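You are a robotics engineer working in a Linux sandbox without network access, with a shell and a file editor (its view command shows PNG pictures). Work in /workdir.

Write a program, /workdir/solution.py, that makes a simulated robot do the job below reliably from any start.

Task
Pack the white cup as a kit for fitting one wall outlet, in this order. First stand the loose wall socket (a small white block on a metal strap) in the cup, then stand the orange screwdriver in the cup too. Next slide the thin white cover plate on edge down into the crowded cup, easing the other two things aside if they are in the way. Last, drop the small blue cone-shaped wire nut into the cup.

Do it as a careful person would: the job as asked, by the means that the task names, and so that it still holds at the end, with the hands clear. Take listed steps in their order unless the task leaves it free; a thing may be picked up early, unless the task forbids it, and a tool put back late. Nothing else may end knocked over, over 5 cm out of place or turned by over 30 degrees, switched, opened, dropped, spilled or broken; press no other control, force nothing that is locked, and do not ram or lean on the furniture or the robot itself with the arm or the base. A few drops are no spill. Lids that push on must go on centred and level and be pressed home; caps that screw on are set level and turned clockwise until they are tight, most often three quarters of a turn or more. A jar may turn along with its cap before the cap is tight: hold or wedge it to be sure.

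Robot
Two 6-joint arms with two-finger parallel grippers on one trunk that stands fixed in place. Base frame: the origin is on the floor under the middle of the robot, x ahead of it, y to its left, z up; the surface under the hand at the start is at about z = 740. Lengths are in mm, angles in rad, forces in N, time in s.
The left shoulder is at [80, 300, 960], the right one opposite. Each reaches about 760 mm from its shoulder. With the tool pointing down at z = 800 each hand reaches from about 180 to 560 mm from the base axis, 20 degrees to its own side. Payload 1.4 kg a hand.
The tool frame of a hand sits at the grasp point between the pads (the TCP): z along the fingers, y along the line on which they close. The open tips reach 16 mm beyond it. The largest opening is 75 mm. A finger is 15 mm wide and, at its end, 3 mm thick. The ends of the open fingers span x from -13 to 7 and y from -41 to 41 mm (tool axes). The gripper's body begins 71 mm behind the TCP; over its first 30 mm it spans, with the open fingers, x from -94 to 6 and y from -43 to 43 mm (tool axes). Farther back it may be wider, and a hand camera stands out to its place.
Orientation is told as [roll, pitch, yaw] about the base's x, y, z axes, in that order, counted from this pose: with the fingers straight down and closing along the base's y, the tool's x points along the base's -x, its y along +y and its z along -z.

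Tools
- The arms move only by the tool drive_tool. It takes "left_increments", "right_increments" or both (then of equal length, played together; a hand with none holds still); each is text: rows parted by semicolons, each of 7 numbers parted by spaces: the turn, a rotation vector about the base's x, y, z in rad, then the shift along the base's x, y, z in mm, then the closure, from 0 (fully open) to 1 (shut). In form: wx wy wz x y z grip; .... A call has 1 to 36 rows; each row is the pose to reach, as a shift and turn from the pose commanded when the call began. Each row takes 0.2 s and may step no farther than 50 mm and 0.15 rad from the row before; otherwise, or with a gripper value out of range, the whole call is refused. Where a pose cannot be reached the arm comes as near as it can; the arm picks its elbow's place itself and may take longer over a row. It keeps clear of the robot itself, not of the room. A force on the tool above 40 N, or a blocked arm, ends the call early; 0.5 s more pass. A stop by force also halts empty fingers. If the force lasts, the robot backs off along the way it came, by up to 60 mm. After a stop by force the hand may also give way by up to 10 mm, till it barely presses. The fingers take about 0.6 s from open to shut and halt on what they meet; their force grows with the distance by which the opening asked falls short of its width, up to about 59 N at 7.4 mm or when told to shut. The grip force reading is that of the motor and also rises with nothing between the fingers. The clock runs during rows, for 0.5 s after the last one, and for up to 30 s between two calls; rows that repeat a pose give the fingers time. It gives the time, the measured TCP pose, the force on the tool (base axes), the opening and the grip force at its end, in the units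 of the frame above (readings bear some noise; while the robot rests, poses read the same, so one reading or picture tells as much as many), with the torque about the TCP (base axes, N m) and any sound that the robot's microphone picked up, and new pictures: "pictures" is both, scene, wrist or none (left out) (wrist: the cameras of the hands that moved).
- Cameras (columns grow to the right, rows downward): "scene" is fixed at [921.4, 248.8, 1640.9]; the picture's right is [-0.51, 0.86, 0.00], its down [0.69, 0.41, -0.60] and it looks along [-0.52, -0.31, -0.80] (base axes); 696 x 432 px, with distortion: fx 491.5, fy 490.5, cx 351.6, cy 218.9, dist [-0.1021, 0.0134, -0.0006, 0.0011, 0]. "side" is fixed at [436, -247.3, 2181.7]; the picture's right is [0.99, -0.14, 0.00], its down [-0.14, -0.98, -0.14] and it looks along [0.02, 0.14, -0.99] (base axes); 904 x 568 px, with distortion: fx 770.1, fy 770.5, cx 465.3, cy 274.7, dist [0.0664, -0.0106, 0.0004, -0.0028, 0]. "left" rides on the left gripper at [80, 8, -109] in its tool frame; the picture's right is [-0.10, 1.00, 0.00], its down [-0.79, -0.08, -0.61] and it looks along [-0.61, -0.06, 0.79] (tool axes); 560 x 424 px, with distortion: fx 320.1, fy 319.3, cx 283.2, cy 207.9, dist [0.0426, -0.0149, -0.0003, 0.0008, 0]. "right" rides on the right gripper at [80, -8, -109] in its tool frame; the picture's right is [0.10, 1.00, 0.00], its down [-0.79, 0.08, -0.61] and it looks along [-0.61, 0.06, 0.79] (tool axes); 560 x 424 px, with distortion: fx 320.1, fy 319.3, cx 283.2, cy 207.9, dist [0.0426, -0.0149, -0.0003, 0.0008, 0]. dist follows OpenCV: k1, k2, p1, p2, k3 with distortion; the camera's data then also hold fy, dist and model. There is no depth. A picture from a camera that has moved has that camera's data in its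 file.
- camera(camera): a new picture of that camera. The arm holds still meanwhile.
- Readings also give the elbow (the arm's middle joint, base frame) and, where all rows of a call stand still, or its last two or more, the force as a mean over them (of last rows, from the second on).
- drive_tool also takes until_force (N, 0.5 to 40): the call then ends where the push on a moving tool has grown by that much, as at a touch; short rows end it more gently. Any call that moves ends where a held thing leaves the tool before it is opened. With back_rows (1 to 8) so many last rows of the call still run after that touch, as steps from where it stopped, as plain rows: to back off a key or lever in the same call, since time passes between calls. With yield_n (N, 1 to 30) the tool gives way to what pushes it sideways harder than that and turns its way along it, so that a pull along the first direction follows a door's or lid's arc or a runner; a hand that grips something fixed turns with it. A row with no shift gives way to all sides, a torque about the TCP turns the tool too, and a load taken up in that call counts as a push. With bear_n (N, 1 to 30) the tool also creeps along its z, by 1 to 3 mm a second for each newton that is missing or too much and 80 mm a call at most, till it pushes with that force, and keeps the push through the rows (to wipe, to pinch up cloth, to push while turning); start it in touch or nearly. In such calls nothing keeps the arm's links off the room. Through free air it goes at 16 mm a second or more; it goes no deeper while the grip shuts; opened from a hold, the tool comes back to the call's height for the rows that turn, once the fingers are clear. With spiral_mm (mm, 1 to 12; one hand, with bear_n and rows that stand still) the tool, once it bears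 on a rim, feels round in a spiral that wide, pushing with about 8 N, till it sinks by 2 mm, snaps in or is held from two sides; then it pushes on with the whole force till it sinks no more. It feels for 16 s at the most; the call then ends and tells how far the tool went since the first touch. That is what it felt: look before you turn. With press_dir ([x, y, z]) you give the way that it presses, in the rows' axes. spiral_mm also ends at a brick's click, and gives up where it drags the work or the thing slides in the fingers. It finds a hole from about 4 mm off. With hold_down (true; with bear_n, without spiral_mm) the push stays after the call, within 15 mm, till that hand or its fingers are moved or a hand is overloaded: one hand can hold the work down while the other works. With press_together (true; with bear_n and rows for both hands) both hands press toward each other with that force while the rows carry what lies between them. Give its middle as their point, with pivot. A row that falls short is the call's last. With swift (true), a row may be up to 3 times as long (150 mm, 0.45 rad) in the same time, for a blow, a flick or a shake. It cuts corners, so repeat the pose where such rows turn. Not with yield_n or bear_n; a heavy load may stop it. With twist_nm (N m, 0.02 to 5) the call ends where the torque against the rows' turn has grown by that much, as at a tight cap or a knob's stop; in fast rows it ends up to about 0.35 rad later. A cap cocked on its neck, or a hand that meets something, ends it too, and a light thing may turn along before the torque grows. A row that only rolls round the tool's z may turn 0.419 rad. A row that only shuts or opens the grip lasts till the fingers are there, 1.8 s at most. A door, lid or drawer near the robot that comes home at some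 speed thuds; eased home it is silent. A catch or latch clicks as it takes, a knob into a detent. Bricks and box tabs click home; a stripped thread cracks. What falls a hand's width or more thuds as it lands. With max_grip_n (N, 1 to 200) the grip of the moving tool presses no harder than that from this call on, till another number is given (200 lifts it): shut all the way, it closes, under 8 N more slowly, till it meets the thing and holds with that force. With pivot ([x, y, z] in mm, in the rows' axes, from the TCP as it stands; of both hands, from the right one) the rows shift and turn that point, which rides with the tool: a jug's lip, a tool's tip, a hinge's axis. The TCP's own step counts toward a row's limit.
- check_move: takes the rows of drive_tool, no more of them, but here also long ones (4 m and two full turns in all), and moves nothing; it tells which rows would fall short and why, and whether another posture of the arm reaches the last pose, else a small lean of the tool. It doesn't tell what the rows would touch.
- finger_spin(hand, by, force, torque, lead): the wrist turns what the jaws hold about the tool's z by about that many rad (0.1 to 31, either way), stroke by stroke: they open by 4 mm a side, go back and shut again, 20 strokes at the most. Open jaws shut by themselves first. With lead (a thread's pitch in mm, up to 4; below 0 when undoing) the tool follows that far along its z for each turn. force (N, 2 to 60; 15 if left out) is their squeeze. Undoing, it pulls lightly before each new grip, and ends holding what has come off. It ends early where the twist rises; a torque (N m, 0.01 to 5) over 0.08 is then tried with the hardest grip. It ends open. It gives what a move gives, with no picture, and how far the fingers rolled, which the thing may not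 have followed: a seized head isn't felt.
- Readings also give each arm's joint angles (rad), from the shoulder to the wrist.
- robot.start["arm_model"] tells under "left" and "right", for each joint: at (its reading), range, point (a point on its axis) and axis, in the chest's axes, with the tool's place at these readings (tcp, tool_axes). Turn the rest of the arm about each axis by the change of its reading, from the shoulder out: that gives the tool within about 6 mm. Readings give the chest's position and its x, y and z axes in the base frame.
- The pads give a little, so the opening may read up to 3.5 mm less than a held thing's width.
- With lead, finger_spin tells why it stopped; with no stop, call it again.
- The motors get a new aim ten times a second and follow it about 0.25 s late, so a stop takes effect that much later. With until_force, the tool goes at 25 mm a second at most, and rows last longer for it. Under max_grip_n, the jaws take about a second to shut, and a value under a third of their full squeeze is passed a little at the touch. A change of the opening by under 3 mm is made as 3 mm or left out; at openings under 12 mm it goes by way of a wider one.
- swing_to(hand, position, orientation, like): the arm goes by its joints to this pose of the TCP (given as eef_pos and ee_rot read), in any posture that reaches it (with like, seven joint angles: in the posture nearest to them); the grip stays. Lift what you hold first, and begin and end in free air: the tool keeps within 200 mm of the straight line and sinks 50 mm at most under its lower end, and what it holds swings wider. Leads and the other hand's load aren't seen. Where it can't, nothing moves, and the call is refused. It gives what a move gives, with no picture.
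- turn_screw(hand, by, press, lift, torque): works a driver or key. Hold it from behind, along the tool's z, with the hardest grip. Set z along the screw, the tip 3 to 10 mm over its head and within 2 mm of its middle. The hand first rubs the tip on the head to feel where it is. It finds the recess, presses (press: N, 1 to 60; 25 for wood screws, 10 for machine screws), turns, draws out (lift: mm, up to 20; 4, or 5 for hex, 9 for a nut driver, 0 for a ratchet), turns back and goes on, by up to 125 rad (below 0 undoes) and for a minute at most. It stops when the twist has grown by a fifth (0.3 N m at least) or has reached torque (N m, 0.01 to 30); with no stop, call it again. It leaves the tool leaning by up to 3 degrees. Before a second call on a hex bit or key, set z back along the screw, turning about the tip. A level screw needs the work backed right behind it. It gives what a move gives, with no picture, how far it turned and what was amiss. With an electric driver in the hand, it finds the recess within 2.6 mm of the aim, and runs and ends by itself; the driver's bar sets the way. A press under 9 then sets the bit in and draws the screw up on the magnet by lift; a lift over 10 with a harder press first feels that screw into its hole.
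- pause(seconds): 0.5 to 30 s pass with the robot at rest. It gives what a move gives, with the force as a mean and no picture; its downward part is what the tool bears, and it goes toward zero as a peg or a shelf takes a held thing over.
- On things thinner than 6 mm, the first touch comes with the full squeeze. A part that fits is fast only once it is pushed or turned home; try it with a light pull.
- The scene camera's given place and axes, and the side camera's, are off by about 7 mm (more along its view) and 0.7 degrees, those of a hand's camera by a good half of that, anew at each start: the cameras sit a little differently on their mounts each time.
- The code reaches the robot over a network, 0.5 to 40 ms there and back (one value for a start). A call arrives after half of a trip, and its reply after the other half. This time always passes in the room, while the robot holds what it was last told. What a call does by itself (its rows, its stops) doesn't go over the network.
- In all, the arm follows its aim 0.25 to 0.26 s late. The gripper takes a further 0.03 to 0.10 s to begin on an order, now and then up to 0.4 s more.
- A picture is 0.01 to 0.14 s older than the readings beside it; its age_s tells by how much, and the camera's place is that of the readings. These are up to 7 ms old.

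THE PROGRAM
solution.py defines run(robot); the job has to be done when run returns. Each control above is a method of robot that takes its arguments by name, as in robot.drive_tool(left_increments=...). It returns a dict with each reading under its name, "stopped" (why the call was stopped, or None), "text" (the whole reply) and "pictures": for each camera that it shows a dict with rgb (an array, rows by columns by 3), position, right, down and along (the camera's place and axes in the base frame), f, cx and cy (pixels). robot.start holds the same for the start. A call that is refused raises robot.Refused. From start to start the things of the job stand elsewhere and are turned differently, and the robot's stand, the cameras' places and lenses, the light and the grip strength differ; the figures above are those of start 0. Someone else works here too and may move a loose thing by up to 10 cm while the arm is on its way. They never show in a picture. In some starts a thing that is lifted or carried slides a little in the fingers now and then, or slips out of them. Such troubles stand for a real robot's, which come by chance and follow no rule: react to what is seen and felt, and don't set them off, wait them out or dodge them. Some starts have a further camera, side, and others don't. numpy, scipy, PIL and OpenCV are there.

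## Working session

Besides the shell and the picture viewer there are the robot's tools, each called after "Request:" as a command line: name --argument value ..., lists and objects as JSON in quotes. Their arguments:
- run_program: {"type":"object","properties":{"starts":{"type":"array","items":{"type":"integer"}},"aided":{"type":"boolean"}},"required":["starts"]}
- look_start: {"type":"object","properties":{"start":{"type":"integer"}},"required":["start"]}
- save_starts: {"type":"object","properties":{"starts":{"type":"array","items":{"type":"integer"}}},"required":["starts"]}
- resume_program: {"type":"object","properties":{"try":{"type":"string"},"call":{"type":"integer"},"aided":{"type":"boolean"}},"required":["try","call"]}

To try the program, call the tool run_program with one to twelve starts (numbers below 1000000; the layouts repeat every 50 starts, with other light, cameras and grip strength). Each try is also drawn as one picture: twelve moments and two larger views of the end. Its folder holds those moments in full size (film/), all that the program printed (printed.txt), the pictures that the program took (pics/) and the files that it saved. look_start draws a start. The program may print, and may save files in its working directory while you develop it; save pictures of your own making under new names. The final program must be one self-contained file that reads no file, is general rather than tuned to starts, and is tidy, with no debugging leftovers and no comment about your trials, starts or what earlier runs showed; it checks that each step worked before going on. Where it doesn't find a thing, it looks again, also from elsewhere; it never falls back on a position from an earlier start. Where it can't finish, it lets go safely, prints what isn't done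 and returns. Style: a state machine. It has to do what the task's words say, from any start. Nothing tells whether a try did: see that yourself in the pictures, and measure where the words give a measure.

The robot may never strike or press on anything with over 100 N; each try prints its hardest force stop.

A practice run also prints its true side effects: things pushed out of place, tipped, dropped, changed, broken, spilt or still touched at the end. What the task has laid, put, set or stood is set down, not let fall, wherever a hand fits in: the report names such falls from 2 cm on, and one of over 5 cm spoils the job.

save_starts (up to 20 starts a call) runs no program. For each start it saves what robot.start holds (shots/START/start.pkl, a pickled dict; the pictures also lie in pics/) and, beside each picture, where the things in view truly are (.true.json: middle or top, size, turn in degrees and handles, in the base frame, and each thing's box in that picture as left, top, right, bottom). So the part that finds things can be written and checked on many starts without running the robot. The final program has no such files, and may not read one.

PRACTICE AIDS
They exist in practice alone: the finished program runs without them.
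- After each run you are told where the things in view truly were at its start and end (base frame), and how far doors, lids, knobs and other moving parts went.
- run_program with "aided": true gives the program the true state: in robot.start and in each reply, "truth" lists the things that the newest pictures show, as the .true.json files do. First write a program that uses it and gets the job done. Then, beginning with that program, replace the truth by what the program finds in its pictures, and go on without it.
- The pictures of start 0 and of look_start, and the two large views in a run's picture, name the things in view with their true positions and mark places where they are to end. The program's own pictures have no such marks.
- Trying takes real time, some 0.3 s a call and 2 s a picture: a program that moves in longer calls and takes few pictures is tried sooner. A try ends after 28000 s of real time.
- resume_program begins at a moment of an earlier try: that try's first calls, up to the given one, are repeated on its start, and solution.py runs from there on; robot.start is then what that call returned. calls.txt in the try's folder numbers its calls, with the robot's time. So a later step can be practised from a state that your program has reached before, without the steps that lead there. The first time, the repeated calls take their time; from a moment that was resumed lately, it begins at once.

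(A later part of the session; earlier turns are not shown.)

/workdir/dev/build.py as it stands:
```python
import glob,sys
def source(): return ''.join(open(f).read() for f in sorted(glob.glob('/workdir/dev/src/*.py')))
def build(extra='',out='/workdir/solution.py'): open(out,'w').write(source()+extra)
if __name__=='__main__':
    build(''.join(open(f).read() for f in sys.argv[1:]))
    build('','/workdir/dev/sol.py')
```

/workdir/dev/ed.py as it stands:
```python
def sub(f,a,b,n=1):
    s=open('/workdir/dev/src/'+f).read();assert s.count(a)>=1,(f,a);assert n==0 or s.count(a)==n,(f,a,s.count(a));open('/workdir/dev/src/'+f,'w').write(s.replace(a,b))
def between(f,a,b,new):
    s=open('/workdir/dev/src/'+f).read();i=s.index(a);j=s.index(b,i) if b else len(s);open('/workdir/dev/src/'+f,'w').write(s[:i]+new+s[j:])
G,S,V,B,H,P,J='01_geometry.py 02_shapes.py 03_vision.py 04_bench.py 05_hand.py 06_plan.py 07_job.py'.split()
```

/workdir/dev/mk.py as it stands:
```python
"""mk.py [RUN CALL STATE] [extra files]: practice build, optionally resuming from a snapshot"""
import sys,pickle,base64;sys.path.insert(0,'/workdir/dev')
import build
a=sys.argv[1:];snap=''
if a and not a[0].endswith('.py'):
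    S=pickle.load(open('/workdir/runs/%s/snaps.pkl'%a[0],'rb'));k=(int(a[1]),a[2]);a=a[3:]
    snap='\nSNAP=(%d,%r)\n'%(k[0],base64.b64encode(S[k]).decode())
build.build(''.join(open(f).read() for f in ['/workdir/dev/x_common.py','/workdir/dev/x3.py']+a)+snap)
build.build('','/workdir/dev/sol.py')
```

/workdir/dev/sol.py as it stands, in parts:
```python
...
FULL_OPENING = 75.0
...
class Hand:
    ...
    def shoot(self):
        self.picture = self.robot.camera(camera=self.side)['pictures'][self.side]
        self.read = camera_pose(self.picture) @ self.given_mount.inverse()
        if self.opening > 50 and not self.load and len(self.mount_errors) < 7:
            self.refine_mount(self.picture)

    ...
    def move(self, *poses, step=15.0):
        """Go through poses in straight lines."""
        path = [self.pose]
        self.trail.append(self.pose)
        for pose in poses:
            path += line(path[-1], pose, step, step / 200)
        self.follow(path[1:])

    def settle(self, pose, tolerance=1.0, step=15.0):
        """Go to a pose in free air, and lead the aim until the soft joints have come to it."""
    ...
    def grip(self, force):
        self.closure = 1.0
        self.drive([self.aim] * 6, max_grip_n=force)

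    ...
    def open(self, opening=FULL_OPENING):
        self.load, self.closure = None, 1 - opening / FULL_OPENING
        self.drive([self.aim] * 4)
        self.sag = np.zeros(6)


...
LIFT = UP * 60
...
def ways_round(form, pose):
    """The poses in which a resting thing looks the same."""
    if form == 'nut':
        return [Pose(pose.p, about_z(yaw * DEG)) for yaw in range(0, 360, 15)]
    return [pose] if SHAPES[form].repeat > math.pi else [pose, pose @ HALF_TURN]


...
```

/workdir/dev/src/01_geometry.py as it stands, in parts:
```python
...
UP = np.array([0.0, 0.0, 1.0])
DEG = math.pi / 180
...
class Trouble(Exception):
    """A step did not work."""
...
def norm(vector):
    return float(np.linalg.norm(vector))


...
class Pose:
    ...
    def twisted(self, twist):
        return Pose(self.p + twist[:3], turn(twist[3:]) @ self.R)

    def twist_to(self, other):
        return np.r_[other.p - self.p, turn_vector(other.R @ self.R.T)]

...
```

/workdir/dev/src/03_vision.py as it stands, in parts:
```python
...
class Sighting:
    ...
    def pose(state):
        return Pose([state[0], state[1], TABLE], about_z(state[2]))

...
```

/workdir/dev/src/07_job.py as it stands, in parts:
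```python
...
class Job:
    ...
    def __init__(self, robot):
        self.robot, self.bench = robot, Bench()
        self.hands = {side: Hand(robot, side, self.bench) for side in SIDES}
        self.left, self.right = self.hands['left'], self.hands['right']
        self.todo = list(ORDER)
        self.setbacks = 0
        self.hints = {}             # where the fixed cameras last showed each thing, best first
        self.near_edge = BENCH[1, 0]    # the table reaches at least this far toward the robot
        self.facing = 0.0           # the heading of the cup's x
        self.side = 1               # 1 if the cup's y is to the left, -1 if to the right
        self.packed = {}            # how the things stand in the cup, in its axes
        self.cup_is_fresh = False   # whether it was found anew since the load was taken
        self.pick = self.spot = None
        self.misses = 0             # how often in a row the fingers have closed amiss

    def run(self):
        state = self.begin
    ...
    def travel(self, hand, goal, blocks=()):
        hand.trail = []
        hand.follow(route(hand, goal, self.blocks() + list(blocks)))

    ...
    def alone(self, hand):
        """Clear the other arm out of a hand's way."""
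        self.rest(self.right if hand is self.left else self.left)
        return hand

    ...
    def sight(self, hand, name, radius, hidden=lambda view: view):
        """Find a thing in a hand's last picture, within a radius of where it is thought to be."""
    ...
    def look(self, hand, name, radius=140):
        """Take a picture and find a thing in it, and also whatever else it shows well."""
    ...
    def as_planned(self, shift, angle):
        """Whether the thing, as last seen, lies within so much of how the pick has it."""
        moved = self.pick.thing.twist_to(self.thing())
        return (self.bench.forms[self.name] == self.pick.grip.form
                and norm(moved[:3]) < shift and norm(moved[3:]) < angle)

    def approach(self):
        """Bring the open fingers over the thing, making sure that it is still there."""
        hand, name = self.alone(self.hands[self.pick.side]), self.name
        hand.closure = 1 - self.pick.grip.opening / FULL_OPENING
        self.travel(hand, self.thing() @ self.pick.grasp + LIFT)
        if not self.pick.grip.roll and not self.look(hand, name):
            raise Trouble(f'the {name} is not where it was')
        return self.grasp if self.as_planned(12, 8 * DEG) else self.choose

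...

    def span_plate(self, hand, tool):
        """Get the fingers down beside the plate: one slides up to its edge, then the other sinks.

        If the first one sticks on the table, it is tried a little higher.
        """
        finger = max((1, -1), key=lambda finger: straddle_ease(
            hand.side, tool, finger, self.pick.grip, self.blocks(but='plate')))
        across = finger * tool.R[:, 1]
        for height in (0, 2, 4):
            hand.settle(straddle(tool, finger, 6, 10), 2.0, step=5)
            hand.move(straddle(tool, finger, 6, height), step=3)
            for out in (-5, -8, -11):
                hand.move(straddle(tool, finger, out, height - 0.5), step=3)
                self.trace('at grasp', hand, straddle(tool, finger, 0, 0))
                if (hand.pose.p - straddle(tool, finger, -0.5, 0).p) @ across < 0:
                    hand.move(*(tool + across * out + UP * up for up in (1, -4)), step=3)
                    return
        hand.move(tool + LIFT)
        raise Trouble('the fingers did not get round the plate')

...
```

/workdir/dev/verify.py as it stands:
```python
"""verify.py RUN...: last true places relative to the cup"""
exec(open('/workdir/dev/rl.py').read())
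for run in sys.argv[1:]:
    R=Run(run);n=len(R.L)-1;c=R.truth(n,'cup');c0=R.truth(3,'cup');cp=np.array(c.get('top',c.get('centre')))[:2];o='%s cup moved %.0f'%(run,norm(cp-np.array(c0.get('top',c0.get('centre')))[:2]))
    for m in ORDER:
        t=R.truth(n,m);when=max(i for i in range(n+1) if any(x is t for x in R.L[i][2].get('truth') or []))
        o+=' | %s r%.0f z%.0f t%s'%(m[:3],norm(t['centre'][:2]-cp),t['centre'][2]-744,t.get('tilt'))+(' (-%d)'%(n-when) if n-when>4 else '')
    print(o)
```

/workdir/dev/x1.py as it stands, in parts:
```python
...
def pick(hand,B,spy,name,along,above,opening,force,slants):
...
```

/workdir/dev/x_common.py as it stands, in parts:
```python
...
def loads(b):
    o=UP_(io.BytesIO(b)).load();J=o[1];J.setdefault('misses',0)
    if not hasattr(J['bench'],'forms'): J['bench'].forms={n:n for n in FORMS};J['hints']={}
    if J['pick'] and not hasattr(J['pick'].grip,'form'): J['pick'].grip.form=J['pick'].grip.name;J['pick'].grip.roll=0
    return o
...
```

```bash
cd /workdir; python3 - <<'E'
exec(open('dev/ed.py').read())
between(J,'    def approach(self):','    def span_plate(','''    def sighted(self, seen):
        """Have a thing sought that is not seen, unless a search has just found it in this place."""
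        if not seen:
            before, self.lost_at = self.lost_at, self.bench.pose(self.name).p
            if norm(self.lost_at - before) > 12:
                raise Trouble(f'the {self.name} is not seen where it was')
        return seen

    def approach(self):
        """Bring the open fingers over the thing, making sure that it is still there."""
        hand = self.alone(self.hands[self.pick.side])
        hand.closure = 1 - self.pick.grip.opening / FULL_OPENING
        self.travel(hand, self.thing() @ self.pick.grasp + LIFT)
        if not self.pick.grip.roll:
            self.sighted(self.look(hand, self.name))
        return self.grasp if self.as_planned(12, 8 * DEG) else self.choose

    def line_up(self, hand, height):
        """Hover over the grasp, and give the thing's pose as the hand's camera sees it from there.

        The dark back of a fallen socket is lost in the hand's shadow, so its last sighting stands.
        """
        hand.settle(self.thing() @ self.pick.grasp + UP * height, 2.0, step=10)
        if self.pick.grip.roll:
            return self.thing()
        hand.shoot()
        try:
            seen = self.sighted(self.sight(hand, self.name, 20))
            if not self.as_planned(25, 20 * DEG):
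                raise Trouble(f'the {self.name} has moved')
        except Trouble:
            hand.move(hand.pose + LIFT)
            raise
        thing = self.thing()
        if not seen or self.name == 'nut':
            return thing
        twists = [thing.twist_to(pose) for pose in ways_round(self.pick.grip.form, seen)]
        nearest = min(twists, key=lambda twist: norm(twist[3:]))
        return thing.twisted(nearest * [1, 1, 0.6, 0.4, 0.4, 1])

''')
sub(J,'''        self.misses = 0             # how often in a row the fingers have closed amiss
''','''        self.misses = 0             # how often in a row the fingers have closed amiss
        self.lost_at = np.zeros(3)  # where a hand on its way to a grasp last saw nothing
''')
E
grep -n "def free" -A14 dev/src/07_job.py
```

```text
611:    def free(self, hand):
612-        """Take a hand out from among the things: with a load the way it came, else backward."""
613-        if hand.closure == 1 and not hand.load:
614-            hand.open(min(FULL_OPENING, hand.opening + 12))
615-        backward = [hand.pose @ Pose([0, 0, -back]) + UP * back / 4 for back in (30, 60, 90)]
616-        way = []
617-        for pose in [hand.pose] + (hand.trail[::-1] if hand.load else backward):
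618-            way.append(pose)
619-            if hand_gap(self.blocks(), pose, hand.opening, hand.load) > 12:
620-                break
621-        if way[1:]:
622-            hand.move(*way[1:], step=8)
623-
624-    def fold(self, hand):
625-        """Bring an arm to rest, and put its aim right if that has gone astray."""
```

```bash
cd /workdir; python3 - <<'E'
exec(open('dev/ed.py').read())
between(J,'''        try:
            seen = self.sighted(''','''        thing = self.thing()
        if not seen or''','''        seen = self.sighted(self.sight(hand, self.name, 20))
        if not self.as_planned(25, 20 * DEG):
            raise Trouble(f'the {self.name} has moved')
''')
s=open('dev/x_common.py').read();s=s.replace("J.setdefault('misses',0)","J.setdefault('misses',0);J.setdefault('lost_at',np.zeros(3))");open('dev/x_common.py','w').write(s)
E
python3 dev/mk.py 035_start1022 126 locate
```

```text
(no output)
```

Request:
resume_program --try "035_start1022" --call 126 --aided true

```text
start 1022: the program ran to its end; ended at 313 s after 38 calls; force stops 0; side effects: none; picture: runs/036_start1022/film.png
truly, at the start (base frame, mm): unfitted wall receptacle middle [363.0, 234.0, 752.0], turned -97.0 degrees; wash cup top [530.0, 104.0, 744.0], turned -5.0 degrees; cross screwdriver middle [399.0, -299.0, 755.0], turned 137.0 degrees; outlet cover plate middle [420.0, 133.0, 743.0], turned -2.0 degrees; wire nut middle [545.0, 185.0, 752.0], turned -107.0 degrees; laser level switch middle [574.0, -389.0, 841.0], turned to -0.0 degrees (shut 0.0, open 44.0); laser level middle [580.0, -400.0, 787.0], turned -75.0 degrees; flagging tape middle [460.0, -94.0, 755.0], turned -90.0 degrees; brush cup middle [530.0, 104.0, 795.0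], turned -5.0 degrees; wire nut middle [654.0, 374.0, 755.0], turned -97.0 degrees; stud finder middle [420.0, -580.0, 756.0], turned 70.0 degrees; wire nut middle [682.0, 342.0, 755.0], turned -87.0 degrees; stud finder switch middle [405.0, -620.0, 778.0], turned to -0.0 degrees (shut 0.0, open 44.0); wire nut middle [654.0, 469.0, 755.0], turned -180.0 degrees; wire nut middle [710.0, 311.0, 755.0], turned -171.0 degrees; wire nut middle [682.0, 438.0, 755.0], turned -175.0 degrees
truly, at the end (base frame, mm): unfitted wall receptacle middle [561.0, 94.0, 795.0], turned -113.0 degrees; wash cup top [542.0, 101.0, 744.0], turned -3.0 degrees; cross screwdriver middle [543.0, 84.0, 833.0], turned 67.0 degrees; outlet cover plate middle [531.0, 105.0, 801.0], turned -108.0 degrees; laser level switch middle [574.0, -389.0, 841.0], turned to -0.0 degrees (shut 0.0, open 44.0); pendulum lock middle [539.0, -390.0, 787.0], turned to -0.0 degrees (shut 0.0, open 44.0); stud finder middle [420.0, -580.0, 756.0], turned 70.0 degrees; laser level middle [580.0, -400.0, 787.0], turned -75.0 degrees; stud finder switch middle [405.0, -620.0, 778.0], turned to -0.0 degrees (shut 0.0, open 44.0); flagging tape middle [460.0, -94.0, 755.0], turned -90.0 degrees; brush cup middle [542.0, 101.0, 795.0], turned -3.0 degrees; electrical box middle [580.0, -580.0, 775.0], turned -40.0 degrees; wire nut middle [654.0, 374.0, 755.0], turned -97.0 degrees; wire nut middle [654.0, 469.0, 755.0], turned -180.0 degrees
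truly, parts that move: laser level switch turns from 0 (shut) to 44 (open) degrees: -0 at the start, -0 to -0 on the way, -0 at the end; stud finder switch turns from 0 (shut) to 44 (open) degrees: -0 at the start, -0 to -0 on the way, -0 at the end; voltage pen switch turns from 0 (shut) to 44 (open) degrees: -0 at the start, -0 to -0 on the way, -0 at the end; print button slides from 0 (shut) to 3 (open) mm: -0 at the start, -0 to -0 on the way, -0 at the end; label dial turns from 0 (shut) to 120 (open) degrees: 0 at the start, 0 to 0 on the way, 0 at the end; pendulum lock turns from 0 (shut) to 44 (open) degrees: -0 at the start, -0 to -0 on the way, -0 at the end
Setback: the nut is not seen where it was
The cup is packed.
```

```bash
cd /workdir; python3 dev/verify.py 036_start1022; grep -v "see cup" runs/036_start1022/trace.txt | sed -e 's/  */ /g' | cut -c1-120 | head -24; grep -n -B3 -A3 MISS runs/035_start1007/trace.txt runs/035_start1025/trace.txt | sed -e 's/  */ /g' | cut -c14-140; python3 dev/mk.py 035_start1037 8 locate
```

```text
036_start1022 cup moved 0 | soc r20 z51 t85 | scr r17 z89 t89 | pla r12 z57 t98 | nut r28 z12 t0
126 239s locate nut
 #2 see nut 0.78/1.00 pre [0.2 3.9 0. ] err [0. 0.4]
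128 240s choose nut
 #2 choose 1.25 ('left', array([-7., 0., 11.]), 65) None
128 240s approach nut
 #4 MISS nut 140 ['-0.18 nut']
Setback: the nut is not seen where it was
130 248s recover nut
131 253s locate nut
 #7 see nut 0.77/1.00 pre [0.6 0.6 0. ] err [0.2 0.6]
133 257s choose nut
 #7 choose 1.25 ('left', array([-7., 0., 11.]), 65) None
133 257s approach nut
 #9 MISS nut 140 ['0.00 nut', '-0.60 nut on its side']
135 264s grasp nut
 #13 MISS nut 20 ['0.23 nut', '-0.18 nut on its side']
 #16 at grasp off [0.4 0.6 1.8] z -1.5 [0.2, 0.7, 1.9]
 #17 gripped 13.7 16.5
144 275s carry nut
148 287s align nut
 #28 hover foot [-12 14 144] mid [-12 14 144] cup err [2.3 0.8] | nut [-13 14 140] t87 | pla [-12 -1 57] t98 | scr [ 8 -
154 299s drop_nut nut
 #30 down foot [ 3 21 124] mid [ 3 21 124] cup err [2.3 0.8] | nut [ 1 20 120] t87 | pla [-12 -1 57] t98 | scr [ 8 -15 8
159 306s inspect nut
t1007/trace.txt-56- 89 172s locate plate
t1007/trace.txt-57- #91 see plate 0.92/1.00 REJECTED pre [-12.5 2.2 -18. ] err [0.8 2.3]
t1007/trace.txt-58- #91 see plate 0.92/1.00 REJECTED pre [-12.5 2.2 -18. ] err [0.8 2.3]
t1007/trace.txt:59: #91 MISS plate 140 ['0.92 plate', '0.92 plate']
t1007/trace.txt-60- #93 see plate 0.91/1.00 pre [ 6. -7.9 3.8] err [ 6.8 -5. ]
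t1007/trace.txt-61- 93 180s choose plate
t1007/trace.txt-62- #93 choose 1.37 ('left', array([-55., 0., 17.]), 66) None

t1007/trace.txt-85- #132 see cup 0.66/0.92 pre [-0.7 0.2 0.3] err [3.5 0.3]
t1007/trace.txt-86- #132 inspect 0.57/0.13 mid [-14. -1. 57.] lean [-6. 0.] cup err [3.2 1.5] | pla [-13 0 57] t96 | scr [ 8 15
t1007/trace.txt-87-132 247s locate nut
t1007/trace.txt:88: #134 MISS nut 140 ['0.23 nut']
t1007/trace.txt-89- #136 see nut 0.70/1.00 pre [-2.1 0.3 0. ] err [-1.1 0.5]
t1007/trace.txt-90-136 253s choose nut
t1007/trace.txt-91- #136 choose 1.39 ('left', array([9., 0., 8.]), 125) None

t1025/trace.txt-120- #186 see cup 0.65/0.93 pre [-0.9 0.4 0.7] err [1.9 2.6]
t1025/trace.txt-121- #186 inspect None cup err [0.7 3.1] | nut [ 0 -26 48] t58 | pla [-12 0 57] t97 | scr [ 9 15 89] t80 h[ 6 4
t1025/trace.txt-122-186 330s survey nut
t1025/trace.txt:123: #191 MISS nut 140 []
t1025/trace.txt:124: #193 MISS nut 140 []
t1025/trace.txt-125-193 343s finish 
t1025/trace.txt-126-The cup is packed.
```

```bash
cd /workdir; python3 dev/mk.py; cp -r dev/src dev/src_037
```

```text
(no output)
```

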